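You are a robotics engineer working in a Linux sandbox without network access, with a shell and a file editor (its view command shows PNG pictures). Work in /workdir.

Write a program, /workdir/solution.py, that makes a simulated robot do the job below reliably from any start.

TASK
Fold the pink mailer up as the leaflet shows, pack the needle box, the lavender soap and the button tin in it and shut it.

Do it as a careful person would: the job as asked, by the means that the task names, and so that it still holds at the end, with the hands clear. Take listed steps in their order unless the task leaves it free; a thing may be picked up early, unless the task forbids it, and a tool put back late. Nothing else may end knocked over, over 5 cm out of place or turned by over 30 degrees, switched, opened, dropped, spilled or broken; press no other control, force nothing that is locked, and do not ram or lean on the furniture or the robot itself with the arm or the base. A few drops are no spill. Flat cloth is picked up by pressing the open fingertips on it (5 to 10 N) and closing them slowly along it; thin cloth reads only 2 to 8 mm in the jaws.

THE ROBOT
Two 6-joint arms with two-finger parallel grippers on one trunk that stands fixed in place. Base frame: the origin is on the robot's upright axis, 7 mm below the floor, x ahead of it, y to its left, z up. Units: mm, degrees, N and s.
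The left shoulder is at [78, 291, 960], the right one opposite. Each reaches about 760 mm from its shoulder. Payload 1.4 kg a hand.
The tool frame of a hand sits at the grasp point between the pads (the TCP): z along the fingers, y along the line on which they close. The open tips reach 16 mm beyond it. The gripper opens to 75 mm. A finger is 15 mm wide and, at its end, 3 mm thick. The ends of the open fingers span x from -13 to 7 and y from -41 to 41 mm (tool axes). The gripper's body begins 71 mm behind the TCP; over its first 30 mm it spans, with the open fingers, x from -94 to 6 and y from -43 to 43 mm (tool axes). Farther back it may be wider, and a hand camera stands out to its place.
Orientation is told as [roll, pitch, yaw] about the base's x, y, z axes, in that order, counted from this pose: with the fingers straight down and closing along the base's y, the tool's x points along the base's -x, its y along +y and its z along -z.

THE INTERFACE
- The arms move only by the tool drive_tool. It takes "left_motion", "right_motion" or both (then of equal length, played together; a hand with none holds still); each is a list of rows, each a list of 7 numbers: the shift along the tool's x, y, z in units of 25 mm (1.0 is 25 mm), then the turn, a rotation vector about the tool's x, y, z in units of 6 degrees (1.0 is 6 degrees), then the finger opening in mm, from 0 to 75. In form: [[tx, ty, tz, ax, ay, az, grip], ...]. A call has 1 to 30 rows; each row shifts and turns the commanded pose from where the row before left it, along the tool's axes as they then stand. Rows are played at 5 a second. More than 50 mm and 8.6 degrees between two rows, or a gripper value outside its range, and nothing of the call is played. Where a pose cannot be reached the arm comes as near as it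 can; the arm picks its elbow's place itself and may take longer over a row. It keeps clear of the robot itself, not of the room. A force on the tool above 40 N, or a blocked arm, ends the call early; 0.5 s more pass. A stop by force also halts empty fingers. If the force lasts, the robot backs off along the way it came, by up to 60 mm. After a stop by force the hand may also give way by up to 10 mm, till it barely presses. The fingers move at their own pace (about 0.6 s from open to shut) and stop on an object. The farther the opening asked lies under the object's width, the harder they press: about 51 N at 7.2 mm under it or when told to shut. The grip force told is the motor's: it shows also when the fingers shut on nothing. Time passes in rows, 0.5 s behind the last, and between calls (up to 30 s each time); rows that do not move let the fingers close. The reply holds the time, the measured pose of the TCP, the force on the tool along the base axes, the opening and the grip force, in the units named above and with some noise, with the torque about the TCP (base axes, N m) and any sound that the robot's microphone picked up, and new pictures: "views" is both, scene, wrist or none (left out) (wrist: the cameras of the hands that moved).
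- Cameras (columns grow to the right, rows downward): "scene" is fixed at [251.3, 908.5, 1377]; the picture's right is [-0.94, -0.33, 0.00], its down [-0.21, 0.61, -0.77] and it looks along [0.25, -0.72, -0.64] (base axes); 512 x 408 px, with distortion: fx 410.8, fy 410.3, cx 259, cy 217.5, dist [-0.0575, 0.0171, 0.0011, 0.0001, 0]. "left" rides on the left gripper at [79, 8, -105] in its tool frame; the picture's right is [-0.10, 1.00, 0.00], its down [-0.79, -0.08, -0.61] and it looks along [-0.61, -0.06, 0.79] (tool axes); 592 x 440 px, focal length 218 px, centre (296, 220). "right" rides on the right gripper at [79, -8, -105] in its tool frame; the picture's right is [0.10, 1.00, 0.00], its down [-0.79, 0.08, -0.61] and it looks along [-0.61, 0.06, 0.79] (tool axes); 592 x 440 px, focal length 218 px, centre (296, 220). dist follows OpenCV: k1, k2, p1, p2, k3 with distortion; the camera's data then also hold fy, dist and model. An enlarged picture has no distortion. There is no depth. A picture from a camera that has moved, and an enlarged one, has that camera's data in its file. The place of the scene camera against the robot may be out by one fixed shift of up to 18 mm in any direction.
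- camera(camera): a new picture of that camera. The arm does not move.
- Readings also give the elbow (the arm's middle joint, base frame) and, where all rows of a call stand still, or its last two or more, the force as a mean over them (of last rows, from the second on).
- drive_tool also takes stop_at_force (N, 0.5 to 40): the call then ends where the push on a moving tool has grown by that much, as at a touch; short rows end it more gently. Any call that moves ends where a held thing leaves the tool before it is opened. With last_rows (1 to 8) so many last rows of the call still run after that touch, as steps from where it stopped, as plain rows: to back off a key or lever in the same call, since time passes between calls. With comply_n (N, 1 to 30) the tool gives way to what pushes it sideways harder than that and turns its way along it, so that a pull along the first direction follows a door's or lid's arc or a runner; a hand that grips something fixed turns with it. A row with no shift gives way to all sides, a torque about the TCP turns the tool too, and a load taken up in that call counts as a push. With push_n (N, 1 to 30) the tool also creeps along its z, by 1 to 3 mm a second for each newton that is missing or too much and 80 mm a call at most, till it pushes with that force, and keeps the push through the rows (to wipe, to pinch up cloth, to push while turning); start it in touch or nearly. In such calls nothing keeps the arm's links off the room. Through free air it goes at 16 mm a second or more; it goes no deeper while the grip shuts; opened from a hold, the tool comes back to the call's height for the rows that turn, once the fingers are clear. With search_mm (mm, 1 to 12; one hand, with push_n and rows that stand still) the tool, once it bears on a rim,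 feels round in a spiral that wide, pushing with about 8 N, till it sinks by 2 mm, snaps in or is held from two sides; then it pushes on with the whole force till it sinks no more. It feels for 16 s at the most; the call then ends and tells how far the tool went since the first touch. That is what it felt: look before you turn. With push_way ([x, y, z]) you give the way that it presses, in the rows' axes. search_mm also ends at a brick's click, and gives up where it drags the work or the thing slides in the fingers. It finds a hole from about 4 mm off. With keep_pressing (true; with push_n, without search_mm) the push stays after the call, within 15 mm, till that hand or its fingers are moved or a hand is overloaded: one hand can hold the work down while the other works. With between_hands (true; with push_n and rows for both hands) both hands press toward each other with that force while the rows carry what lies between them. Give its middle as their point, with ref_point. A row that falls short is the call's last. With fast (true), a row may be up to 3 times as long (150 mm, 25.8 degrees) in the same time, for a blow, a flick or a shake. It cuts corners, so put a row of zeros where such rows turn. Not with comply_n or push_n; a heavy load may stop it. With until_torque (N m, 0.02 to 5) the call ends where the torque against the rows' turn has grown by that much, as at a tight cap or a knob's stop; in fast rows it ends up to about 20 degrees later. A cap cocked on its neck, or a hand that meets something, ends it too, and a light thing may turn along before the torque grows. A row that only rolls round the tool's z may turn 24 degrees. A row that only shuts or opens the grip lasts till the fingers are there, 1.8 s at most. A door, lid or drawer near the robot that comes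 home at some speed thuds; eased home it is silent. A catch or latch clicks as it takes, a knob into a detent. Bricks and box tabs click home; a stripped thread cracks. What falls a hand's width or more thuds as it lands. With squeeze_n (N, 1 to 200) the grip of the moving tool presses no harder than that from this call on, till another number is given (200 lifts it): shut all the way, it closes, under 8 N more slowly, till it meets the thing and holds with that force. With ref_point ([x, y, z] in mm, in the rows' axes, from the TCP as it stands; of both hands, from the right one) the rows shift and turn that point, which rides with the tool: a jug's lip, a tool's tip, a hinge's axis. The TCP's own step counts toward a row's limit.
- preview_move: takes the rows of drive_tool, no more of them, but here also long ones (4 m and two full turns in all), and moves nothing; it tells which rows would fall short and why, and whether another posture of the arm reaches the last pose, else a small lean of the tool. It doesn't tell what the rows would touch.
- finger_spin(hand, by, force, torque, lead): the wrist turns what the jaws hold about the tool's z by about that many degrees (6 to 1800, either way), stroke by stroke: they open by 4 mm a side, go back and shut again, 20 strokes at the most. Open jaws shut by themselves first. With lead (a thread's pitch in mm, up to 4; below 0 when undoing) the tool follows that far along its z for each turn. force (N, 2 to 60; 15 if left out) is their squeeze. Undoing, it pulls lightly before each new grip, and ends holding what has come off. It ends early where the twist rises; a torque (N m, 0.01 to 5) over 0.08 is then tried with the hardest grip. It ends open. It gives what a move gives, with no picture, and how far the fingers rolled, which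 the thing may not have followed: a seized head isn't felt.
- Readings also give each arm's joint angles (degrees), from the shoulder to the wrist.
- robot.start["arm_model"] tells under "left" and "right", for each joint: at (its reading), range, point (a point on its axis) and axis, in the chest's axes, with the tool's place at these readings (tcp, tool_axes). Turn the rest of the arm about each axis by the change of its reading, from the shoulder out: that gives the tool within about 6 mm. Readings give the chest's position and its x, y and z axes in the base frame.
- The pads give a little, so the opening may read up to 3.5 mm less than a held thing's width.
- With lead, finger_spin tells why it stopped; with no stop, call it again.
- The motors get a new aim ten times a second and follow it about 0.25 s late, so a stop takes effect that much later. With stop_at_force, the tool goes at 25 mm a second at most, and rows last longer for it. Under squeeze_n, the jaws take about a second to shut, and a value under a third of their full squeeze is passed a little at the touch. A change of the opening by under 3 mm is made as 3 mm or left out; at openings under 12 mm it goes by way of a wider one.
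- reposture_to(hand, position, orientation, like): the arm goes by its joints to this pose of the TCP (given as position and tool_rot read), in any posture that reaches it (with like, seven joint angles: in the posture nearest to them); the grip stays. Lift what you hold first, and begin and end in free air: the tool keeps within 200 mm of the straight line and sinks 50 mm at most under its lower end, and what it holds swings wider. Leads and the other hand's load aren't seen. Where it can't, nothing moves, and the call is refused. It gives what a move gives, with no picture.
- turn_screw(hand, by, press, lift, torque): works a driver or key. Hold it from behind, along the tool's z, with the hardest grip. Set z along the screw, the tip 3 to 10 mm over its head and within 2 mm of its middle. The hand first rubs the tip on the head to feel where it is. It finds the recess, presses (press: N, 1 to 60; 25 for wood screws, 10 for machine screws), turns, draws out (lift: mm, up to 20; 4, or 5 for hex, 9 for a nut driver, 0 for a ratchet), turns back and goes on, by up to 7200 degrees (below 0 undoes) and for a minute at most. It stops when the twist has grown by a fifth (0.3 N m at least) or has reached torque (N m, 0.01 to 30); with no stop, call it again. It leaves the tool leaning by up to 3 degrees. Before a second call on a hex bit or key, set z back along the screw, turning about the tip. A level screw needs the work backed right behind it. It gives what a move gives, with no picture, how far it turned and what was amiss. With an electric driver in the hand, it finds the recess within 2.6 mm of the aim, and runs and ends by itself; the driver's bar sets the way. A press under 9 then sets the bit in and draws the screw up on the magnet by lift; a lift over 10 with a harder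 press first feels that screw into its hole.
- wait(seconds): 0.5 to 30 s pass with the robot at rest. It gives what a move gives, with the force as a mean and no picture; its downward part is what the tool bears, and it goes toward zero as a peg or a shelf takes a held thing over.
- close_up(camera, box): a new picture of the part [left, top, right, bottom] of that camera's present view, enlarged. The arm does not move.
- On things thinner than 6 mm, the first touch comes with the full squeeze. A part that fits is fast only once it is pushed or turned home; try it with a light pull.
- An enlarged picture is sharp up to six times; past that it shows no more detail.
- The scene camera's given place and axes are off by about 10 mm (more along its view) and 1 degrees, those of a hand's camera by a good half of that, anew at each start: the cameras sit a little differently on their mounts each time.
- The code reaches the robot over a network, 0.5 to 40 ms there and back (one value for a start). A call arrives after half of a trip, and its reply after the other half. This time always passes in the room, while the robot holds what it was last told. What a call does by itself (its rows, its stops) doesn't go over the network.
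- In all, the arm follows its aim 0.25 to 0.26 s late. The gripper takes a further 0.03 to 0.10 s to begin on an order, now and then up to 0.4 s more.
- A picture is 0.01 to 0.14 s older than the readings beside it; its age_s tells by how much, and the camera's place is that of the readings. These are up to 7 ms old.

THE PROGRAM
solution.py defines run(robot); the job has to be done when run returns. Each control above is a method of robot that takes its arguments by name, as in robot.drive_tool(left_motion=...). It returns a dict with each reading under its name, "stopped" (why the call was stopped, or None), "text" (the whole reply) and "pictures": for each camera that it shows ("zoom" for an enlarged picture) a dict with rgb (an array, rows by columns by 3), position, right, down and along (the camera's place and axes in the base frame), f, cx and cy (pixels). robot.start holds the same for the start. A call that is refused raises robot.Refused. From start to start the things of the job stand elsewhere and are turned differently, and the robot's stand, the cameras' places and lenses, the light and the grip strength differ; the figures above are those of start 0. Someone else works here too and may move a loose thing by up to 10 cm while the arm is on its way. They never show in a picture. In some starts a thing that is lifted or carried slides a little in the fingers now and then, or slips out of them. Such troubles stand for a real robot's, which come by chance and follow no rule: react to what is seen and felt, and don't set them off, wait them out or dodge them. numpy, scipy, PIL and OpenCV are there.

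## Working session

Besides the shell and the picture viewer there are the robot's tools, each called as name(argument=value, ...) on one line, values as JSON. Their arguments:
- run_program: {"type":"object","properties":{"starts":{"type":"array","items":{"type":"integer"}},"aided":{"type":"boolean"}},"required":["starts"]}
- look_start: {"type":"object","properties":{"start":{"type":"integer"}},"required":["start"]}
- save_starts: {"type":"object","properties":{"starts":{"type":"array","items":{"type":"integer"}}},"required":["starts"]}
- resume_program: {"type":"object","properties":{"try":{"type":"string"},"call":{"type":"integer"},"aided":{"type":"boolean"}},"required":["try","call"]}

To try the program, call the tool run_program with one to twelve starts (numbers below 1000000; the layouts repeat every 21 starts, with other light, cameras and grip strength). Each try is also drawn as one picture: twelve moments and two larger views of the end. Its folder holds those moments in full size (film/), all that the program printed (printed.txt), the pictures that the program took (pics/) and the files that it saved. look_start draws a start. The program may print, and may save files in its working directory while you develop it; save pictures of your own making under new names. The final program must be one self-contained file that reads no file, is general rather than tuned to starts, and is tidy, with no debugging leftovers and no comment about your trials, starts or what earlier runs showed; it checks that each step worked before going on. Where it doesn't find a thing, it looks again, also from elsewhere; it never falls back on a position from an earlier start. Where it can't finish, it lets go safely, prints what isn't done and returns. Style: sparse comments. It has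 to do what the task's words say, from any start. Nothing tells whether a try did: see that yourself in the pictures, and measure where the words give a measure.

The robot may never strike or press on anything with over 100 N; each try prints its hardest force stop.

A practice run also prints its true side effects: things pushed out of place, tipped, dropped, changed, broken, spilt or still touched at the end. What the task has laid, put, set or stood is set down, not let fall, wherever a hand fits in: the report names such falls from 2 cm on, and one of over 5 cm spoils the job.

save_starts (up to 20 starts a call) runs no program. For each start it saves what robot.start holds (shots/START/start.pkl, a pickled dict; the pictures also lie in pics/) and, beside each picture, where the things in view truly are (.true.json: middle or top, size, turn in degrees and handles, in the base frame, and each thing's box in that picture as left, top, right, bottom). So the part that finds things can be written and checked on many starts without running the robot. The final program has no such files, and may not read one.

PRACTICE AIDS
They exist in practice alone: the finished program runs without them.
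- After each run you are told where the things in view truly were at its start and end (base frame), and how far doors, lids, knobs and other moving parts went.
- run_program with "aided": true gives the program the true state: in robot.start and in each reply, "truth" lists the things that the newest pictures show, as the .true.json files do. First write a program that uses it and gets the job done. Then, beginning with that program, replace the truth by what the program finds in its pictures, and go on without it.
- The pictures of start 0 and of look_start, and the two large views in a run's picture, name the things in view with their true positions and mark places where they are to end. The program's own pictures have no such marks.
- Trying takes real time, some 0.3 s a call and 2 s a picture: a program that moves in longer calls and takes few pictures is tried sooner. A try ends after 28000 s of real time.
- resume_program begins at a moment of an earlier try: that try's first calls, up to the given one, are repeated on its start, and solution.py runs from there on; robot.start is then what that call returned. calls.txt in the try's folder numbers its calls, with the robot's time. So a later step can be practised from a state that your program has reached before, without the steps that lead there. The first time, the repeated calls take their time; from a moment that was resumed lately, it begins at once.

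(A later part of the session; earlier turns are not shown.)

```bash
cd /workdir && python3 - <<'E'
exec(open('exp/ed.py').read())
W='src/60_work.py';J='src/70_job.py';S='src/55_strokes.py';M='src/30_model.py'
between(W,"def slides(blank):","class Hands:",'''def pushed(mailer, point, way, middle, gyration):
    """The poses that the mailer goes through when it is pushed one way at a point, all in its own axes."""
    step = gyration / 12
    rate = np.degrees(np.cross(point - middle, way)[2] * step / gyration ** 2)
    yaws = mailer.yaw + rate * np.arange(1, 17)
    places = mailer.at(*middle) + np.cumsum(spin(Z, yaws - rate / 2) @ way * step, 0) - spin(Z, yaws) @ middle
    return np.vstack([mailer.pose, np.c_[places[:, :2], yaws]])


def nudges(blank):
    """The ways to push the flat blank by its edges: each is a stroke, its place and the poses that it brings."""
    for panel, point, outward in zip(EDGE_PANEL[::2], EDGE_POINT[::2], EDGE_OUTWARD[::2]):
        along = 17 * np.cross(Z, outward)
        free, *flanks = blank.distance(blank.at(*point) + [16 * outward, along - 3 * outward, -along - 3 * outward] @ blank.axes.T)
        for way in spin(Z, vec(-18, 0, 18)) @ -outward if free > 13 and max(flanks) < 0 else ():
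            yield nudging, (NAMES[panel], point[:2], outward[:2]), pushed(blank, point, way, 61 * Y, 147)


def prods(tray):
    """The ways to push the finished tray by its walls."""
    for side, share in itertools.product((-1, 1), np.linspace(-1, 1, 7)):
        for wall, spot in (('outer', side), (side * 138, 40 * share)), ('back' if side > 0 else 'front', (72 * share, side * 96)):
            place, axes = tray.on(wall, *spot)
            yield prodding, (wall, spot), pushed(tray, tray.local(place), axes[:, 2] @ tray.axes, 15 * Y, 90)


def drags(mailer, goal):
    """The ways to draw the mailer by its floor, toward a pose or straight ahead."""
    for way, spot in itertools.product(((goal - mailer.pose) * [1, 1, 0] + X, 120 * X), ((0, 0), (0, 35))):
        yield dragging, spot, np.linspace(mailer.pose, mailer.pose + way, 17)


''')
between(W,"    def nudge(self","        poses = np.array(poses)",'''    def slide(self, goal, *ways):
        """The plan for that one of some ways to push or draw the mailer that takes it nearest to a pose."""
        strokes, places, poses = zip(*ways)
''')
between(W,"    def tow(self","        print('   shift'",'''    def tow(self, goal):
        """The plan that leads the mailer toward a pose by its front wall, or else slides it."""
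        mailer = self.mailer
        flat = [('front ear', s) for s in (-1, 1) if mailer['front ear', s] < 20]
        for share in (1, 0.6, 0.3):
            shapes = [mailer.moved(*mailer.pose + part * (goal - mailer.pose)) for part in np.linspace(0, share, 6)]
            plan = self.plan([leading(shapes, ('front', (u, -103), (0, -1)), 30, touch=flat) for u in (0, -40, 40)])
            if plan.cost < 45:
                return plan
        return self.slide(goal, *prods(mailer) if mailer.rolled(-1) and mailer.rolled(1) else drags(mailer, goal))

    def shift(self, goal):
        """Move the mailer toward another pose; returns whether there was a way to."""
        mailer, goal = self.mailer, self.stopover(goal)
        plan = self.tow(goal) if mailer['front'] > 55 else self.slide(goal, *drags(mailer, goal), *nudges(mailer))
''')
sub(S,'''def beside(shape, edge''','''def prodding(shapes, place):
    """A stroke that pushes the finished tray through some poses by a spot on a wall."""
    return [dict(point, steady=10) for point in poking(shapes, *place, 1) + poking(shapes[-1:], *place, 1)[::-1]]


def beside(shape, edge''')
# stacking
between(S,"def carrying(","def forking(",'''def carrying(shape, thing, yaw, last_yaw):
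    """A stroke that takes a thing by its sides, across a yaw, and sets it down turned in its place in the mailer."""
    def lean(tools):
        return (angle_to(tools @ vec(sin(15), 0, cos(15)), -Z) / 18) ** 2

    def point(place, yaw, opening, steady=900, **more):
        return dict(at=place, options=pinching(heading(yaw + 90), (-8, 0, 8)), shape=shape, grip=thing.size[1] + opening,
                    steady=steady, step=14, wish=lean, touch=['floor', 'front', 'back'], **more)

    def hidden(tools):
        corners = thing.middle + thing.corners[::3 if thing.round else 1] @ thing.axes.T
        return np.any([shape.cast(corner, grasp + 54 * Z + tools @ EYE - corner) < 1 for corner in corners], 0)

    grasp = vec(*thing.middle[:2], shape.table + BOARD + 3)
    return [dict(point(grasp + 54 * Z, yaw, 20), wish=lambda tools: lean(tools) + 18 * hidden(tools)),
            point(grasp, yaw, 20, 25),
            point(shape.at(*thing.slot[:2], 106), last_yaw, 0, 25, turned=turn(Z * (last_yaw - yaw)), roll=360),
            point(shape.at(*thing.slot) - 4.5 * Z, last_yaw, 7)]


''')
between(M,"    return [Thing('needle box'",None,'''    # The lid's wings and tuck come down along the walls: the things keep well off these, the tin on the other two.
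    return [Thing('needle box', (85, 45, 16), (-31, 5, 10), green), Thing('lavender soap', (75, 50, 17), (29, 8, 10), purple),
            Thing('button tin', (51, 51, 17), (0, 8, 26), blue)]

''')
sub(J,'''        drift = fitted([view], self.mailer, [1.5] * len(CREASES)).at(*thing.slot, 0) - self.mailer.at(*thing.slot, 0)''','''        drift = fitted([view], self.mailer, [1.5] * len(CREASES)).at(*thing.slot) - self.mailer.at(*thing.slot)''')
sub(J,"self.mailer.at(*thing.slot, 10)","self.mailer.at(*thing.slot)")
sub(J,'''            foot, tilt = mailer.at(*thing.slot, CARD / 2), mailer.way(0, -thing.slot[0] / 3)
            return [carrying(mailer, thing, yaw, foot, mailer.yaw + flip + 90 * (not thing.round), tilt)''','''            return [carrying(mailer, thing, yaw, mailer.yaw + flip + 90 * (not thing.round))''')
sub('exp/dbg.py',"        return (p if new else '')+s.changes()","        return (p if new else '')+s.changes()+s.slid()")
sub('exp/dbg.py',"    def changes(s):",'''    def slid(s):
        old=s.__dict__.setdefault('oldt',{});out=''
        for n in 'needle box','lavender soap','button tin','narrow cream board':
            if n in s.T and s.T[n]['n']>=s.moved and s.T['pink mailer']['n']>=s.moved:
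                c=vec(*s.T[n]['centre']);m=s.mailer();inside=m.contains(c);p=m.local(c) if inside else c
                if abs(p-old.setdefault(n,p)).max()>3.5: old[n]=p;out+=f" {n.split()[-1].upper()}{'' if inside else '!'}{p.round()}"
        return out
    def changes(s):''')
E
./build.sh exp/full.py; cat > /tmp/t47.py <<'E'
exec(open('/workdir/exp/feas.py').read())
for pose,lid,tuck in ((481,117,-101),2,59),((400,20,-160),5,60),((400,20,-40),5,60),((400,200,0),25,60):
    H=fake_job('118_start26/993');H.mailer=H.mailer.moved(*pose).folded({'lid':lid,'tuck':tuck});H.failures=1
    for a in H.rig.arms: a.aim=a.command=chain(a.side,PARKED[a.side])[:2]
    adopt(H.rig);print(pose,lid,tuck)
    try: H.prepare(lid_tucking,SQUARE,HARD)
    except Trouble as e: print('T',e)
    print()
E
OMP_NUM_THREADS=1 python3 /tmp/t47.py; (OMP_NUM_THREADS=1 timeout 1500 python3 exp/walk.py $(seq 0 20) > /tmp/walk.out 2>&1 &) ; sleep 450; cat /tmp/walk.out
```

```text
(481, 117, -101) 2 59
   best pose [365  95 -75] 29 9
   shift [478.  76. -86.] 3 left
plan 40 left 
(400, 20, -160) 5 60
   best pose [365  95 -75] 29 9
   shift [ 317.   80. -107.] 12 right
plan 34 right 
(400, 20, -40) 5 60
plan 50 left 
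(400, 200, 0) 25 60
   best pose [365  95 -75] 28 9
   shift [342. 116. -53.] 3 left
plan 28 left 
1 1390s cpu 55 shifts 8
0 1412s cpu 57 shifts 10
3 1426s cpu 68 shifts 10
2 1479s cpu 98 shifts 12 stand_lid=42
4 1335s cpu 51 shifts 6
5 1336s cpu 60 shifts 8
6 1488s cpu 71 shifts 13
7 1434s cpu 67 shifts 12
8 1292s cpu 41 shifts 5
9 1264s cpu 37 shifts 4
10 1251s cpu 34 shifts 4
12 1272s cpu 36 shifts 4
11 1313s cpu 52 shifts 5
13 1317s cpu 43 shifts 6
```

```bash
cd /workdir && pgrep -f walk.py | wc -l; for i in $(seq 1 50); do pgrep -f 'exp/walk.py' >/dev/null || break; sleep 10; done; cat /tmp/walk.out; grep -n 'def prods\|def slide\|def way_lengths' src/60_work.py
```

```text
4
1 1390s cpu 55 shifts 8
0 1412s cpu 57 shifts 10
3 1426s cpu 68 shifts 10
2 1479s cpu 98 shifts 12 stand_lid=42
4 1335s cpu 51 shifts 6
5 1336s cpu 60 shifts 8
6 1488s cpu 71 shifts 13
7 1434s cpu 67 shifts 12
8 1292s cpu 41 shifts 5
9 1264s cpu 37 shifts 4
10 1251s cpu 34 shifts 4
12 1272s cpu 36 shifts 4
11 1313s cpu 52 shifts 5
13 1317s cpu 43 shifts 6
15 1412s cpu 86 shifts 10
14 1699s cpu 137 shifts 22 fold_earf1=34 fold_earb1=30
16 1318s cpu 67 shifts 9
17 1407s cpu 54 shifts 8
19 1340s cpu 53 shifts 9
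18 1559s cpu 77 shifts 14 fold_earb1=30
20 1301s cpu 40 shifts 6
14:def way_lengths(pose, toll):
41:def prods(tray):
228:    def slide(self, goal, *ways):
```

```bash
cd /workdir
./build.sh exp/full.py && mkdir -p bak/122 && cp src/* exp/dbg.py bak/122/
```

```text
(no output)
```

run_program(starts=[44,47,77,45,69,70,52,78,81,63,58,62], aided=true)

```text
start 44: the program ran to its end; ended at 2270 s after 912 calls; force stops 1, the hardest at 40 N; side effects: none; picture: runs/123_start44/film.png
truly, at the start (base frame, mm): pink mailer middle [360.0, 378.0, 750.0], turned -66.0 degrees; needle box middle [606.0, 18.0, 765.0], turned -10.0 degrees; pink mailer inside top [364.0, 379.0, 752.0], turned -66.0 degrees; lavender soap middle [628.0, 110.0, 765.0], turned -19.0 degrees; button tin middle [583.0, -74.0, 765.0], turned -14.0 degrees; pink mailer front wall middle [276.0, 339.0, 750.0], turned to 0.0 degrees (shut 90.0, open 0.0); pink mailer right front ear middle [326.0, 230.0, 750.0], turned to -0.0 degrees (shut 90.0, open 0.0); pink mailer right outer wall middle [416.0, 255.0, 750.0], turned to -0.0 degrees (shut 90.0, open 0.0); pink mailer right wall top middle [432.0, 218.0, 750.0], turned to 0.0 degrees (shut 90.0, open 0.0); pink mailer back wall middle [445.0, 416.0, 750.0], turned to -0.0 degrees (shut 90.0, open 0.0); pink mailer right back ear middle [493.0, 306.0, 750.0], turned to 0.0 degrees (shut 90.0, open 0.0); pink mailer right inner wall middle [448.0, 183.0, 750.0], turned to 0.0 degrees (shut 90.0, open 0.0); pink mailer left front ear middle [227.0, 449.0, 750.0], turned to -0.0 degrees (shut 90.0, open 0.0); pink mailer left outer wall middle [305.0, 501.0, 750.0], turned to -0.0 degrees (shut 90.0, open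 0.0); pink mailer left back ear middle [394.0, 525.0, 750.0], turned to 0.0 degrees (shut 90.0, open 0.0); pink mailer left wall top middle [288.0, 537.0, 750.0], turned to 0.0 degrees (shut 90.0, open 0.0)
truly, at the end (base frame, mm): pink mailer right wall top middle [431.0, -117.0, 823.0], turned to 93.6 degrees (shut 90.0, open 0.0); pink mailer right front ear middle [400.0, -123.0, 786.0], turned to 89.5 degrees (shut 90.0, open 0.0); pink mailer right outer wall middle [432.0, -120.0, 787.0], turned to 89.6 degrees (shut 90.0, open 0.0); pink mailer right inner wall middle [430.0, -113.0, 787.0], turned to 85.8 degrees (shut 90.0, open 0.0); pink mailer right lid wing middle [431.0, -108.0, 794.0], turned to 90.5 degrees (shut 90.0, open 0.0); pink mailer left wall top middle [389.0, 69.0, 823.0], turned to 91.0 degrees (shut 90.0, open 0.0); pink mailer left outer wall middle [389.0, 72.0, 787.0], turned to 89.6 degrees (shut 90.0, open 0.0); pink mailer left front ear middle [359.0, 62.0, 786.0], turned to 89.5 degrees (shut 90.0, open 0.0); pink mailer left lid wing middle [394.0, 59.0, 794.0], turned to 95.6 degrees (shut 90.0, open 0.0); pink mailer front wall middle [355.0, -36.0, 787.0], turned to 89.3 degrees (shut 90.0, open 0.0); pink mailer tuck flap middle [358.0, -35.0, 786.0], turned to 88.2 degrees (shut 90.0, open 0.0); pink mailer lid middle [411.0, -24.0, 821.0], turned to 91.4 degrees (shut 90.0, open 0.0)
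truly, parts that move: pink mailer front wall turns from 90 (shut) to 0 (open) degrees: 0 at the start, 0 to 147 on the way, 89.3 at the end; pink mailer right front ear turns from 90 (shut) to 0 (open) degrees: -0 at the start, -27.9 to 144.8 on the way, 89.5 at the end; pink mailer right outer wall turns from 90 (shut) to 0 (open) degrees: -0 at the start, -0 to 92.5 on the way, 89.6 at the end; pink mailer right wall top turns from 90 (shut) to 0 (open) degrees: 0 at the start, -1.7 to 94.7 on the way, 93.6 at the end; pink mailer back wall turns from 90 (shut) to 0 (open) degrees: -0 at the start, -1.1 to 143.1 on the way, 91 at the end; pink mailer right back ear turns from 90 (shut) to 0 (open) degrees: 0 at the start, -17.5 to 142.7 on the way, 89.5 at the end; pink mailer right inner wall turns from 90 (shut) to 0 (open) degrees: 0 at the start, 0 to 127.4 on the way, 85.8 at the end; pink mailer left front ear turns from 90 (shut) to 0 (open) degrees: -0 at the start, -27.9 to 145 on the way, 89.5 at the end
The mailer is folded, packed and shut.
DONE

start 47: the program ran to its end; ended at 1887 s after 825 calls; force stops 0; side effects: none; picture: runs/123_start47/film.png
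truly, at the start (base frame, mm): pink mailer middle [447.0, 288.0, 750.0], turned -128.0 degrees; needle box middle [536.0, -220.0, 764.0], turned -111.0 degrees; pink mailer inside top [450.0, 286.0, 751.0], turned -128.0 degrees; lavender soap middle [622.0, -261.0, 765.0], turned -120.0 degrees; button tin middle [450.0, -180.0, 765.0], turned -115.0 degrees; pink mailer right inner wall middle [315.0, 120.0, 750.0], turned to 0.0 degrees (shut 90.0, open 0.0); pink mailer right wall top middle [339.0, 151.0, 750.0], turned to 0.0 degrees (shut 90.0, open 0.0); pink mailer right outer wall middle [364.0, 182.0, 750.0], turned to -0.0 degrees (shut 90.0, open 0.0); pink mailer right front ear middle [301.0, 250.0, 750.0], turned to -0.0 degrees (shut 90.0, open 0.0); pink mailer right back ear middle [445.0, 137.0, 750.0], turned to 0.0 degrees (shut 90.0, open 0.0); pink mailer right lid wing middle [521.0, 85.0, 750.0], turned to 0.0 degrees (shut 90.0, open 0.0); pink mailer front wall middle [374.0, 345.0, 750.0], turned to 0.0 degrees (shut 90.0, open 0.0); pink mailer back wall middle [520.0, 231.0, 750.0], turned to -0.0 degrees (shut 90.0, open 0.0); pink mailer lid middle [592.0, 174.0, 750.0], turned to -0.0 degrees (shut 90.0, open 0.0); pink mailer left front ear middle [449.0, 439.0, 750.0], turned to -0.0 degrees (shut 90.0, open 0.0); pink mailer left outer wall middle [531.0, 394.0, 750.0], turned to -0.0 degrees (shut 90.0, open 0.0)
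truly, at the end (base frame, mm): pink mailer middle [418.0, 88.0, 750.0], turned -71.0 degrees; pink mailer left wall top middle [388.0, 178.0, 823.0], turned to 91.4 degrees (shut 90.0, open 0.0); pink mailer left outer wall middle [387.0, 181.0, 786.0], turned to 89.6 degrees (shut 90.0, open 0.0); pink mailer left lid wing middle [393.0, 168.0, 794.0], turned to 97.0 degrees (shut 90.0, open 0.0); pink mailer lid middle [419.0, 88.0, 820.0], turned to 91.5 degrees (shut 90.0, open 0.0); narrow cream board middle [536.0, -220.0, 752.0], turned -115.0 degrees; pink mailer back wall middle [471.0, 106.0, 786.0], turned to 90.9 degrees (shut 90.0, open 0.0); pink mailer tuck flap middle [367.0, 71.0, 785.0], turned to 88.2 degrees (shut 90.0, open 0.0); pink mailer front wall middle [365.0, 70.0, 786.0], turned to 89.4 degrees (shut 90.0, open 0.0)
truly, parts that move: pink mailer right inner wall turns from 90 (shut) to 0 (open) degrees: 0 at the start, 0 to 129.5 on the way, 86.3 at the end; pink mailer right wall top turns from 90 (shut) to 0 (open) degrees: 0 at the start, 0 to 94.1 on the way, 93.1 at the end; pink mailer right outer wall turns from 90 (shut) to 0 (open) degrees: -0 at the start, -0 to 90.8 on the way, 89.6 at the end; pink mailer right front ear turns from 90 (shut) to 0 (open) degrees: -0 at the start, -56 to 144.3 on the way, 89.5 at the end; pink mailer right back ear turns from 90 (shut) to 0 (open) degrees: 0 at the start, -20.6 to 145.1 on the way, 89.5 at the end; pink mailer right lid wing turns from 90 (shut) to 0 (open) degrees: 0 at the start, -1.4 to 160.8 on the way, 93.6 at the end; pink mailer front wall turns from 90 (shut) to 0 (open) degrees: 0 at the start, 0 to 154.7 on the way, 89.4 at the end; pink mailer back wall turns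 from 90 (shut) to 0 (open) degrees: -0 at the start, -0.5 to 144.3 on the way, 90.9 at the end
The mailer is folded, packed and shut.
DONE

start 77: the program ran to its end; ended at 1039 s after 351 calls; force stops 0; side effects: none; picture: runs/123_start77/film.png
truly, at the start (base frame, mm): pink mailer middle [331.0, 326.0, 745.0], turned -72.0 degrees; needle box middle [515.0, -26.0, 759.0], turned -94.0 degrees; pink mailer inside top [334.0, 328.0, 746.0], turned -72.0 degrees; lavender soap middle [609.0, -39.0, 760.0], turned -103.0 degrees; button tin middle [421.0, -12.0, 760.0], turned -98.0 degrees; pink mailer front wall middle [242.0, 298.0, 745.0], turned to 0.0 degrees (shut 90.0, open 0.0); pink mailer right front ear middle [281.0, 184.0, 745.0], turned to -0.0 degrees (shut 90.0, open 0.0); pink mailer right outer wall middle [373.0, 198.0, 745.0], turned to -0.0 degrees (shut 90.0, open 0.0); pink mailer right wall top middle [385.0, 160.0, 745.0], turned to 0.0 degrees (shut 90.0, open 0.0); pink mailer back wall middle [419.0, 355.0, 745.0], turned to -0.0 degrees (shut 90.0, open 0.0); pink mailer left front ear middle [206.0, 412.0, 745.0], turned to -0.0 degrees (shut 90.0, open 0.0); pink mailer right back ear middle [455.0, 241.0, 745.0], turned to 0.0 degrees (shut 90.0, open 0.0); pink mailer left outer wall middle [289.0, 455.0, 745.0], turned to -0.0 degrees (shut 90.0, open 0.0); pink mailer right inner wall middle [397.0, 123.0, 745.0], turned to 0.0 degrees (shut 90.0, open 0.0); pink mailer left back ear middle [380.0, 469.0, 745.0], turned to 0.0 degrees (shut 90.0, open 0.0); pink mailer left wall top middle [276.0, 493.0, 745.0], turned to 0.0 degrees (shut 90.0, open 0.0)
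truly, at the end (base frame, mm): pink mailer middle [432.0, 231.0, 745.0], turned -125.0 degrees; needle box middle [515.0, -26.0, 759.0], turned -94.0 degrees; pink mailer inside top [435.0, 229.0, 746.0], turned -125.0 degrees; lavender soap middle [609.0, -39.0, 760.0], turned -103.0 degrees; button tin middle [421.0, -13.0, 760.0], turned -98.0 degrees; pink mailer left front ear middle [441.0, 367.0, 780.0], turned to -32.9 degrees (shut 90.0, open 0.0); pink mailer front wall middle [385.0, 265.0, 781.0], turned to 88.9 degrees (shut 90.0, open 0.0); pink mailer left outer wall middle [510.0, 341.0, 745.0], turned to 0.2 degrees (shut 90.0, open 0.0); pink mailer left wall top middle [533.0, 374.0, 745.0], turned to -0.0 degrees (shut 90.0, open 0.0); pink mailer right front ear middle [348.0, 170.0, 780.0], turned to 81.7 degrees (shut 90.0, open 0.0); pink mailer left inner wall middle [556.0, 406.0, 745.0], turned to -0.1 degrees (shut 90.0, open 0.0); pink mailer left back ear middle [561.0, 287.0, 776.0], turned to -5.5 degrees (shut 90.0, open 0.0); pink mailer back wall middle [490.0, 190.0, 778.0], turned to 66.1 degrees (shut 90.0, open 0.0); pink mailer left lid wing middle [605.0, 248.0, 841.0], turned to 0.8 degrees (shut 90.0, open 0.0); pink mailer lid middle [539.0, 155.0, 841.0], turned to -33.4 degrees (shut 90.0, open 0.0); pink mailer right outer wall middle [353.0, 121.0, 745.0], turned to -0.0 degrees (shut 90.0, open 0.0)
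truly, parts that move: pink mailer front wall turns from 90 (shut) to 0 (open) degrees: 0 at the start, 0 to 158.8 on the way, 88.9 at the end; pink mailer right front ear turns from 90 (shut) to 0 (open) degrees: -0 at the start, -69.6 to 145 on the way, 81.7 at the end; pink mailer right outer wall turns from 90 (shut) to 0 (open) degrees: -0 at the start, -0.1 to 1.2 on the way, -0 at the end; pink mailer right wall top turns from 90 (shut) to 0 (open) degrees: 0 at the start, 0 to 0.3 on the way, 0.3 at the end; pink mailer back wall turns from 90 (shut) to 0 (open) degrees: -0 at the start, -0 to 143.6 on the way, 66.1 at the end; pink mailer left front ear turns from 90 (shut) to 0 (open) degrees: -0 at the start, -69.6 to -0 on the way, -32.9 at the end; pink mailer right back ear turns from 90 (shut) to 0 (open) degrees: 0 at the start, -18.7 to 0.1 on the way, -5.5 at the end; pink mailer left outer wall turns from 90 (shut) to 0 (open) degrees: -0 at the start, -0 to 0.6 on the way, 0.2 at the end
Stopped: fold_ear keeps failing. Not done: folding the mailer up, packing the needle box, packing the lavender soap, packing the button tin, shutting the mailer
DONE

start 45: the program ran to its end; ended at 1005 s after 343 calls; force stops 0; side effects: none; picture: runs/123_start45/film.png
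truly, at the start (base frame, mm): pink mailer middle [438.0, 219.0, 749.0], turned -35.0 degrees; needle box middle [556.0, -175.0, 763.0], turned -98.0 degrees; pink mailer inside top [440.0, 222.0, 750.0], turned -35.0 degrees; lavender soap middle [649.0, -195.0, 764.0], turned -107.0 degrees; button tin middle [464.0, -155.0, 764.0], turned -102.0 degrees; pink mailer front wall middle [385.0, 143.0, 749.0], turned to 0.0 degrees (shut 90.0, open 0.0); pink mailer left front ear middle [287.0, 212.0, 749.0], turned to -0.0 degrees (shut 90.0, open 0.0); pink mailer right front ear middle [485.0, 75.0, 749.0], turned to -0.0 degrees (shut 90.0, open 0.0); pink mailer left outer wall middle [327.0, 296.0, 749.0], turned to -0.0 degrees (shut 90.0, open 0.0); pink mailer left wall top middle [294.0, 318.0, 749.0], turned to 0.0 degrees (shut 90.0, open 0.0); pink mailer left inner wall middle [262.0, 341.0, 749.0], turned to 0.0 degrees (shut 90.0, open 0.0); pink mailer right outer wall middle [549.0, 142.0, 749.0], turned to -0.0 degrees (shut 90.0, open 0.0); pink mailer back wall middle [491.0, 295.0, 749.0], turned to -0.0 degrees (shut 90.0, open 0.0); pink mailer left back ear middle [391.0, 363.0, 749.0], turned to 0.0 degrees (shut 90.0, open 0.0); pink mailer right wall top middle [582.0, 119.0, 749.0], turned to 0.0 degrees (shut 90.0, open 0.0); pink mailer right back ear middle [589.0, 226.0, 749.0], turned to 0.0 degrees (shut 90.0, open 0.0)
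truly, at the end (base frame, mm): pink mailer middle [499.0, -63.0, 810.0], turned -96.0 degrees; needle box middle [556.0, -175.0, 763.0], turned -98.0 degrees; lavender soap middle [649.0, -195.0, 764.0], turned -107.0 degrees; button tin middle [463.0, -155.0, 764.0], turned -102.0 degrees; pink mailer right inner wall middle [475.0, -275.0, 827.0], turned to -1.3 degrees (shut 90.0, open 0.0); pink mailer right wall top middle [481.0, -237.0, 824.0], turned to -1.3 degrees (shut 90.0, open 0.0); pink mailer right outer wall middle [485.0, -197.0, 821.0], turned to -1.0 degrees (shut 90.0, open 0.0); pink mailer right front ear middle [500.0, -158.0, 868.0], turned to 81.2 degrees (shut 90.0, open 0.0); pink mailer right back ear middle [549.0, -168.0, 805.0], turned to 81.3 degrees (shut 90.0, open 0.0); pink mailer left inner wall middle [524.0, 149.0, 793.0], turned to 1.2 degrees (shut 90.0, open 0.0); narrow cream board middle [556.0, -175.0, 751.0], turned -102.0 degrees; pink mailer front wall middle [495.0, -57.0, 879.0], turned to 84.7 degrees (shut 90.0, open 0.0); pink mailer left wall top middle [518.0, 110.0, 795.0], turned to 1.1 degrees (shut 90.0, open 0.0); pink mailer left front ear middle [501.0, 62.0, 874.0], turned to -17.8 degrees (shut 90.0, open 0.0); pink mailer right lid wing middle [643.0, -195.0, 784.0], turned to 0.8 degrees (shut 90.0, open 0.0); pink mailer left outer wall middle [513.0, 70.0, 798.0], turned to 1.3 degrees (shut 90.0, open 0.0)
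truly, parts that move: pink mailer front wall turns from 90 (shut) to 0 (open) degrees: 0 at the start, 0 to 153.5 on the way, 84.7 at the end; pink mailer left front ear turns from 90 (shut) to 0 (open) degrees: -0 at the start, -51.6 to -0 on the way, -17.8 at the end; pink mailer right front ear turns from 90 (shut) to 0 (open) degrees: -0 at the start, -51.6 to 144.6 on the way, 81.2 at the end; pink mailer left outer wall turns from 90 (shut) to 0 (open) degrees: -0 at the start, -0.1 to 9.1 on the way, 1.3 at the end; pink mailer left wall top turns from 90 (shut) to 0 (open) degrees: 0 at the start, 0 to 1.1 on the way, 1.1 at the end; pink mailer left inner wall turns from 90 (shut) to 0 (open) degrees: 0 at the start, 0 to 1.2 on the way, 1.2 at the end; pink mailer right outer wall turns from 90 (shut) to 0 (open) degrees: -0 at the start, -14.7 to 2.6 on the way, -1 at the end; pink mailer back wall turns from 90 (shut) to 0 (open) degrees: -0 at the start, -0.4 to 142.4 on the way, 67.4 at the end
Stopped: the mailer is not to be seen. Not done: folding the mailer up, packing the needle box, packing the lavender soap, packing the button tin, shutting the mailer
DONE

start 69: the program ran to its end; ended at 2217 s after 934 calls; force stops 0; side effects: none; picture: runs/123_start69/film.png
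truly, at the start (base frame, mm): pink mailer middle [423.0, 362.0, 751.0], turned -53.0 degrees; needle box middle [594.0, -40.0, 766.0], turned -168.0 degrees; pink mailer inside top [426.0, 364.0, 753.0], turned -53.0 degrees; lavender soap middle [608.0, -134.0, 766.0], turned -177.0 degrees; button tin middle [580.0, 54.0, 766.0], turned -172.0 degrees; pink mailer front wall middle [349.0, 306.0, 751.0], turned to 0.0 degrees (shut 90.0, open 0.0); pink mailer left front ear middle [277.0, 402.0, 751.0], turned to -0.0 degrees (shut 90.0, open 0.0); pink mailer right front ear middle [422.0, 211.0, 751.0], turned to -0.0 degrees (shut 90.0, open 0.0); pink mailer left outer wall middle [341.0, 469.0, 751.0], turned to -0.0 degrees (shut 90.0, open 0.0); pink mailer right outer wall middle [504.0, 254.0, 751.0], turned to -0.0 degrees (shut 90.0, open 0.0); pink mailer left wall top middle [317.0, 501.0, 751.0], turned to 0.0 degrees (shut 90.0, open 0.0); pink mailer back wall middle [497.0, 418.0, 751.0], turned to -0.0 degrees (shut 90.0, open 0.0); pink mailer right wall top middle [528.0, 222.0, 751.0], turned to 0.0 degrees (shut 90.0, open 0.0); pink mailer left back ear middle [423.0, 513.0, 751.0], turned to 0.0 degrees (shut 90.0, open 0.0); pink mailer left inner wall middle [293.0, 532.0, 751.0], turned to 0.0 degrees (shut 90.0, open 0.0); pink mailer right back ear middle [568.0, 321.0, 751.0], turned to 0.0 degrees (shut 90.0, open 0.0)
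truly, at the end (base frame, mm): pink mailer middle [419.0, -25.0, 751.0], turned -75.0 degrees; pink mailer right wall top middle [444.0, -117.0, 824.0], turned to 93.1 degrees (shut 90.0, open 0.0); pink mailer right front ear middle [413.0, -125.0, 787.0], turned to 89.5 degrees (shut 90.0, open 0.0); pink mailer right outer wall middle [444.0, -121.0, 788.0], turned to 89.6 degrees (shut 90.0, open 0.0); pink mailer right inner wall middle [443.0, -114.0, 788.0], turned to 86.3 degrees (shut 90.0, open 0.0); pink mailer right lid wing middle [443.0, -109.0, 795.0], turned to 89.2 degrees (shut 90.0, open 0.0); pink mailer left wall top middle [395.0, 67.0, 824.0], turned to 87.5 degrees (shut 90.0, open 0.0); pink mailer left outer wall middle [394.0, 70.0, 788.0], turned to 89.6 degrees (shut 90.0, open 0.0); pink mailer left lid wing middle [399.0, 59.0, 795.0], turned to 90.5 degrees (shut 90.0, open 0.0); pink mailer front wall middle [364.0, -40.0, 787.0], turned to 89.3 degrees (shut 90.0, open 0.0); pink mailer tuck flap middle [367.0, -39.0, 787.0], turned to 88.3 degrees (shut 90.0, open 0.0); pink mailer lid middle [420.0, -25.0, 822.0], turned to 91.4 degrees (shut 90.0, open 0.0)
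truly, parts that move: pink mailer front wall turns from 90 (shut) to 0 (open) degrees: 0 at the start, 0 to 155.9 on the way, 89.3 at the end; pink mailer left front ear turns from 90 (shut) to 0 (open) degrees: -0 at the start, -60.2 to 144.5 on the way, 89.5 at the end; pink mailer right front ear turns from 90 (shut) to 0 (open) degrees: -0 at the start, -59 to 144.6 on the way, 89.5 at the end; pink mailer left outer wall turns from 90 (shut) to 0 (open) degrees: -0 at the start, -0.7 to 90.3 on the way, 89.6 at the end; pink mailer right outer wall turns from 90 (shut) to 0 (open) degrees: -0 at the start, -0.1 to 91 on the way, 89.6 at the end; pink mailer left wall top turns from 90 (shut) to 0 (open) degrees: 0 at the start, -0.7 to 90.4 on the way, 87.5 at the end; pink mailer back wall turns from 90 (shut) to 0 (open) degrees: -0 at the start, -0.4 to 143.1 on the way, 91 at the end; pink mailer right wall top turns from 90 (shut) to 0 (open) degrees: 0 at the start, -0.8 to 94.4 on the way, 93.1 at the end
The mailer is folded, packed and shut.
DONE

start 70: the program ran to its end; ended at 2093 s after 913 calls; force stops 0; side effects: none; picture: runs/123_start70/film.png
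truly, at the start (base frame, mm): pink mailer middle [356.0, 199.0, 733.0], turned -69.0 degrees; needle box middle [564.0, -96.0, 747.0], turned -50.0 degrees; pink mailer inside top [360.0, 201.0, 734.0], turned -69.0 degrees; lavender soap middle [641.0, -39.0, 748.0], turned -59.0 degrees; button tin middle [488.0, -152.0, 748.0], turned -54.0 degrees; pink mailer front wall middle [269.0, 166.0, 733.0], turned to 0.0 degrees (shut 90.0, open 0.0); pink mailer right front ear middle [313.0, 54.0, 733.0], turned to -0.0 degrees (shut 90.0, open 0.0); pink mailer left front ear middle [227.0, 278.0, 733.0], turned to -0.0 degrees (shut 90.0, open 0.0); pink mailer right outer wall middle [404.0, 73.0, 733.0], turned to -0.0 degrees (shut 90.0, open 0.0); pink mailer back wall middle [443.0, 233.0, 733.0], turned to -0.0 degrees (shut 90.0, open 0.0); pink mailer left outer wall middle [307.0, 325.0, 733.0], turned to -0.0 degrees (shut 90.0, open 0.0); pink mailer right wall top middle [419.0, 36.0, 733.0], turned to 0.0 degrees (shut 90.0, open 0.0); pink mailer right back ear middle [484.0, 120.0, 733.0], turned to 0.0 degrees (shut 90.0, open 0.0); pink mailer left wall top middle [293.0, 362.0, 733.0], turned to 0.0 degrees (shut 90.0, open 0.0); pink mailer left back ear middle [398.0, 344.0, 733.0], turned to 0.0 degrees (shut 90.0, open 0.0); pink mailer right inner wall middle [433.0, -1.0, 733.0], turned to 0.0 degrees (shut 90.0, open 0.0)
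truly, at the end (base frame, mm): pink mailer middle [401.0, 47.0, 733.0], turned -81.0 degrees; pink mailer left wall top middle [386.0, 141.0, 806.0], turned to 90.9 degrees (shut 90.0, open 0.0); pink mailer left outer wall middle [385.0, 144.0, 769.0], turned to 89.6 degrees (shut 90.0, open 0.0); pink mailer left lid wing middle [389.0, 132.0, 776.0], turned to 92.7 degrees (shut 90.0, open 0.0); pink mailer lid middle [402.0, 47.0, 803.0], turned to 91.4 degrees (shut 90.0, open 0.0); pink mailer right wall top middle [417.0, -47.0, 806.0], turned to 91.4 degrees (shut 90.0, open 0.0); pink mailer back wall middle [456.0, 56.0, 769.0], turned to 91.0 degrees (shut 90.0, open 0.0); pink mailer front wall middle [345.0, 38.0, 769.0], turned to 89.3 degrees (shut 90.0, open 0.0); pink mailer tuck flap middle [348.0, 38.0, 768.0], turned to 88.2 degrees (shut 90.0, open 0.0)
truly, parts that move: pink mailer front wall turns from 90 (shut) to 0 (open) degrees: 0 at the start, 0 to 149.1 on the way, 89.3 at the end; pink mailer right front ear turns from 90 (shut) to 0 (open) degrees: -0 at the start, -33.4 to 144.2 on the way, 89.5 at the end; pink mailer left front ear turns from 90 (shut) to 0 (open) degrees: -0 at the start, -35.5 to 144.6 on the way, 89.5 at the end; pink mailer right outer wall turns from 90 (shut) to 0 (open) degrees: -0 at the start, -0 to 92.8 on the way, 89.6 at the end; pink mailer back wall turns from 90 (shut) to 0 (open) degrees: -0 at the start, -1.1 to 142.5 on the way, 91 at the end; pink mailer left outer wall turns from 90 (shut) to 0 (open) degrees: -0 at the start, -0 to 90.5 on the way, 89.6 at the end; pink mailer right wall top turns from 90 (shut) to 0 (open) degrees: 0 at the start, -0.6 to 94.9 on the way, 91.4 at the end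; pink mailer right back ear turns from 90 (shut) to 0 (open) degrees: 0 at the start, -16 to 145.9 on the way, 89.5 at the end
The mailer is folded, packed and shut.
DONE

start 52: the program ran to its end; ended at 1930 s after 843 calls; force stops 0; side effects: none; picture: runs/123_start52/film.png
truly, at the start (base frame, mm): pink mailer middle [462.0, 71.0, 748.0], turned -97.0 degrees; needle box middle [512.0, -295.0, 762.0], turned -106.0 degrees; pink mailer inside top [465.0, 70.0, 749.0], turned -97.0 degrees; lavender soap middle [601.0, -326.0, 763.0], turned -115.0 degrees; button tin middle [422.0, -263.0, 763.0], turned -110.0 degrees; pink mailer front wall middle [370.0, 83.0, 748.0], turned to 0.0 degrees (shut 90.0, open 0.0); pink mailer right front ear middle [355.0, -37.0, 748.0], turned to -0.0 degrees (shut 90.0, open 0.0); pink mailer right inner wall middle [434.0, -142.0, 748.0], turned to 0.0 degrees (shut 90.0, open 0.0); pink mailer left front ear middle [386.0, 202.0, 748.0], turned to -0.0 degrees (shut 90.0, open 0.0); pink mailer right wall top middle [439.0, -103.0, 748.0], turned to 0.0 degrees (shut 90.0, open 0.0); narrow cream board middle [512.0, -295.0, 750.0], turned -110.0 degrees; pink mailer right outer wall middle [444.0, -63.0, 748.0], turned to -0.0 degrees (shut 90.0, open 0.0); pink mailer left outer wall middle [479.0, 204.0, 748.0], turned to -0.0 degrees (shut 90.0, open 0.0); pink mailer left wall top middle [484.0, 244.0, 748.0], turned to 0.0 degrees (shut 90.0, open 0.0); pink mailer back wall middle [554.0, 59.0, 748.0], turned to -0.0 degrees (shut 90.0, open 0.0); pink mailer right back ear middle [537.0, -60.0, 748.0], turned to 0.0 degrees (shut 90.0, open 0.0)
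truly, at the end (base frame, mm): pink mailer middle [422.0, -19.0, 748.0], turned -73.0 degrees; narrow cream board middle [512.0, -295.0, 750.0], turned -109.0 degrees; pink mailer right wall top middle [450.0, -110.0, 820.0], turned to 93.3 degrees (shut 90.0, open 0.0); pink mailer right front ear middle [419.0, -119.0, 783.0], turned to 89.5 degrees (shut 90.0, open 0.0); pink mailer right outer wall middle [451.0, -113.0, 784.0], turned to 89.6 degrees (shut 90.0, open 0.0); pink mailer right inner wall middle [448.0, -106.0, 784.0], turned to 86.2 degrees (shut 90.0, open 0.0); pink mailer left wall top middle [394.0, 72.0, 821.0], turned to 91.0 degrees (shut 90.0, open 0.0); pink mailer right lid wing middle [449.0, -101.0, 791.0], turned to 92.4 degrees (shut 90.0, open 0.0); pink mailer left outer wall middle [393.0, 75.0, 784.0], turned to 89.6 degrees (shut 90.0, open 0.0); pink mailer left lid wing middle [399.0, 64.0, 791.0], turned to 92.4 degrees (shut 90.0, open 0.0); pink mailer front wall middle [368.0, -35.0, 784.0], turned to 89.4 degrees (shut 90.0, open 0.0); pink mailer tuck flap middle [370.0, -35.0, 783.0], turned to 88.2 degrees (shut 90.0, open 0.0)
truly, parts that move: pink mailer front wall turns from 90 (shut) to 0 (open) degrees: 0 at the start, 0 to 153.3 on the way, 89.4 at the end; pink mailer right front ear turns from 90 (shut) to 0 (open) degrees: -0 at the start, -51 to 143.9 on the way, 89.5 at the end; pink mailer right inner wall turns from 90 (shut) to 0 (open) degrees: 0 at the start, 0 to 126.7 on the way, 86.2 at the end; pink mailer left front ear turns from 90 (shut) to 0 (open) degrees: -0 at the start, -51 to 144.1 on the way, 89.5 at the end; pink mailer right wall top turns from 90 (shut) to 0 (open) degrees: 0 at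 the start, -1 to 94.7 on the way, 93.3 at the end; pink mailer right outer wall turns from 90 (shut) to 0 (open) degrees: -0 at the start, -0 to 91.7 on the way, 89.6 at the end; pink mailer left outer wall turns from 90 (shut) to 0 (open) degrees: -0 at the start, -0 to 90.3 on the way, 89.6 at the end; pink mailer left wall top turns from 90 (shut) to 0 (open) degrees: 0 at the start, -1 to 94.1 on the way, 91 at the end
The mailer is folded, packed and shut.
DONE

start 78: the program ran to its end; ended at 1812 s after 791 calls; force stops 0; side effects: none; picture: runs/123_start78/film.png
truly, at the start (base frame, mm): pink mailer middle [299.0, 142.0, 748.0], turned -65.0 degrees; needle box middle [433.0, -287.0, 763.0], turned 162.0 degrees; pink mailer inside top [303.0, 143.0, 750.0], turned -65.0 degrees; lavender soap middle [398.0, -375.0, 763.0], turned 153.0 degrees; button tin middle [468.0, -199.0, 763.0], turned 158.0 degrees; pink mailer right front ear middle [266.0, -6.0, 748.0], turned to -0.0 degrees (shut 90.0, open 0.0); pink mailer right outer wall middle [356.0, 19.0, 748.0], turned to -0.0 degrees (shut 90.0, open 0.0); pink mailer front wall middle [215.0, 103.0, 748.0], turned to 0.0 degrees (shut 90.0, open 0.0); pink mailer right wall top middle [372.0, -17.0, 748.0], turned to 0.0 degrees (shut 90.0, open 0.0); narrow cream board middle [433.0, -287.0, 751.0], turned 158.0 degrees; pink mailer right inner wall middle [389.0, -53.0, 748.0], turned to 0.0 degrees (shut 90.0, open 0.0); pink mailer right back ear middle [433.0, 71.0, 748.0], turned to 0.0 degrees (shut 90.0, open 0.0); pink mailer back wall middle [384.0, 180.0, 748.0], turned to -0.0 degrees (shut 90.0, open 0.0); pink mailer left front ear middle [166.0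, 212.0, 748.0], turned to -0.0 degrees (shut 90.0, open 0.0); pink mailer left outer wall middle [243.0, 264.0, 748.0], turned to -0.0 degrees (shut 90.0, open 0.0); pink mailer right lid wing middle [514.0, 115.0, 748.0], turned to 0.0 degrees (shut 90.0, open 0.0)
truly, at the end (base frame, mm): pink mailer middle [418.0, 4.0, 748.0], turned -69.0 degrees; narrow cream board middle [433.0, -287.0, 751.0], turned 158.0 degrees; pink mailer left wall top middle [384.0, 93.0, 821.0], turned to 90.7 degrees (shut 90.0, open 0.0); pink mailer left outer wall middle [383.0, 96.0, 785.0], turned to 89.6 degrees (shut 90.0, open 0.0); pink mailer left lid wing middle [389.0, 87.0, 792.0], turned to 89.2 degrees (shut 90.0, open 0.0); pink mailer right front ear middle [422.0, -96.0, 784.0], turned to 89.5 degrees (shut 90.0, open 0.0); pink mailer right wall top middle [452.0, -84.0, 821.0], turned to 93.0 degrees (shut 90.0, open 0.0); pink mailer right outer wall middle [453.0, -87.0, 785.0], turned to 89.6 degrees (shut 90.0, open 0.0); pink mailer right inner wall middle [451.0, -81.0, 785.0], turned to 86.4 degrees (shut 90.0, open 0.0)
truly, parts that move: pink mailer right front ear turns from 90 (shut) to 0 (open) degrees: -0 at the start, -55.1 to 144.1 on the way, 89.5 at the end; pink mailer right outer wall turns from 90 (shut) to 0 (open) degrees: -0 at the start, -0 to 91.5 on the way, 89.6 at the end; pink mailer front wall turns from 90 (shut) to 0 (open) degrees: 0 at the start, 0 to 154.8 on the way, 89.4 at the end; pink mailer right wall top turns from 90 (shut) to 0 (open) degrees: 0 at the start, -0.7 to 94.5 on the way, 93 at the end; pink mailer right inner wall turns from 90 (shut) to 0 (open) degrees: 0 at the start, 0 to 130.6 on the way, 86.4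 at the end; pink mailer right back ear turns from 90 (shut) to 0 (open) degrees: 0 at the start, -23.2 to 145.7 on the way, 89.5 at the end; pink mailer back wall turns from 90 (shut) to 0 (open) degrees: -0 at the start, -1.3 to 145.2 on the way, 90.9 at the end; pink mailer left front ear turns from 90 (shut) to 0 (open) degrees: -0 at the start, -56.7 to 144.3 on the way, 89.5 at the end
The mailer is folded, packed and shut.
DONE

start 81: the program ran to its end; ended at 2132 s after 912 calls; force stops 0; side effects: none; picture: runs/123_start81/film.png
truly, at the start (base frame, mm): pink mailer middle [460.0, 276.0, 732.0], turned -99.0 degrees; needle box middle [513.0, -128.0, 746.0], turned -97.0 degrees; pink mailer inside top [464.0, 276.0, 733.0], turned -99.0 degrees; lavender soap middle [606.0, -147.0, 747.0], turned -106.0 degrees; button tin middle [420.0, -110.0, 747.0], turned -101.0 degrees; pink mailer right front ear middle [351.0, 172.0, 732.0], turned to -0.0 degrees (shut 90.0, open 0.0); pink mailer front wall middle [369.0, 291.0, 732.0], turned to 0.0 degrees (shut 90.0, open 0.0); pink mailer right outer wall middle [439.0, 143.0, 732.0], turned to -0.0 degrees (shut 90.0, open 0.0); pink mailer right wall top middle [433.0, 104.0, 732.0], turned to 0.0 degrees (shut 90.0, open 0.0); pink mailer right inner wall middle [427.0, 65.0, 732.0], turned to 0.0 degrees (shut 90.0, open 0.0); pink mailer left front ear middle [389.0, 409.0, 732.0], turned to -0.0 degrees (shut 90.0, open 0.0); pink mailer right back ear middle [532.0, 143.0, 732.0], turned to 0.0 degrees (shut 90.0, open 0.0); pink mailer back wall middle [552.0, 262.0, 732.0], turned to -0.0 degrees (shut 90.0, open 0.0); pink mailer left outer wall middle [481.0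, 410.0, 732.0], turned to -0.0 degrees (shut 90.0, open 0.0); pink mailer left wall top middle [488.0, 449.0, 732.0], turned to 0.0 degrees (shut 90.0, open 0.0); pink mailer right lid wing middle [624.0, 135.0, 732.0], turned to 0.0 degrees (shut 90.0, open 0.0)
truly, at the end (base frame, mm): pink mailer left wall top middle [388.0, 189.0, 805.0], turned to 90.8 degrees (shut 90.0, open 0.0); pink mailer left outer wall middle [386.0, 192.0, 768.0], turned to 89.6 degrees (shut 90.0, open 0.0); pink mailer left lid wing middle [393.0, 180.0, 775.0], turned to 93.6 degrees (shut 90.0, open 0.0); pink mailer left inner wall middle [389.0, 185.0, 769.0], turned to 88.7 degrees (shut 90.0, open 0.0); pink mailer lid middle [422.0, 100.0, 802.0], turned to 91.4 degrees (shut 90.0, open 0.0); pink mailer back wall middle [474.0, 121.0, 768.0], turned to 91.0 degrees (shut 90.0, open 0.0); pink mailer tuck flap middle [372.0, 81.0, 767.0], turned to 88.3 degrees (shut 90.0, open 0.0); pink mailer front wall middle [369.0, 80.0, 768.0], turned to 89.3 degrees (shut 90.0, open 0.0); narrow cream board middle [513.0, -129.0, 734.0], turned -101.0 degrees
truly, parts that move: pink mailer right front ear turns from 90 (shut) to 0 (open) degrees: -0 at the start, -73.2 to 144.2 on the way, 89.5 at the end; pink mailer front wall turns from 90 (shut) to 0 (open) degrees: 0 at the start, 0 to 159.9 on the way, 89.3 at the end; pink mailer right outer wall turns from 90 (shut) to 0 (open) degrees: -0 at the start, -0 to 90.5 on the way, 89.6 at the end; pink mailer right wall top turns from 90 (shut) to 0 (open) degrees: 0 at the start, 0 to 94.9 on the way, 93.2 at the end; pink mailer right inner wall turns from 90 (shut) to 0 (open) degrees: 0 at the start, 0 to 127.7 on the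 way, 86.2 at the end; pink mailer left front ear turns from 90 (shut) to 0 (open) degrees: -0 at the start, -73.2 to 144.1 on the way, 89.5 at the end; pink mailer right back ear turns from 90 (shut) to 0 (open) degrees: 0 at the start, -20.5 to 145.3 on the way, 89.5 at the end; pink mailer back wall turns from 90 (shut) to 0 (open) degrees: -0 at the start, -0.4 to 144.2 on the way, 91 at the end
The mailer is folded, packed and shut.
DONE

start 63: the program ran to its end; ended at 1959 s after 874 calls; force stops 0; side effects: none; picture: runs/123_start63/film.png
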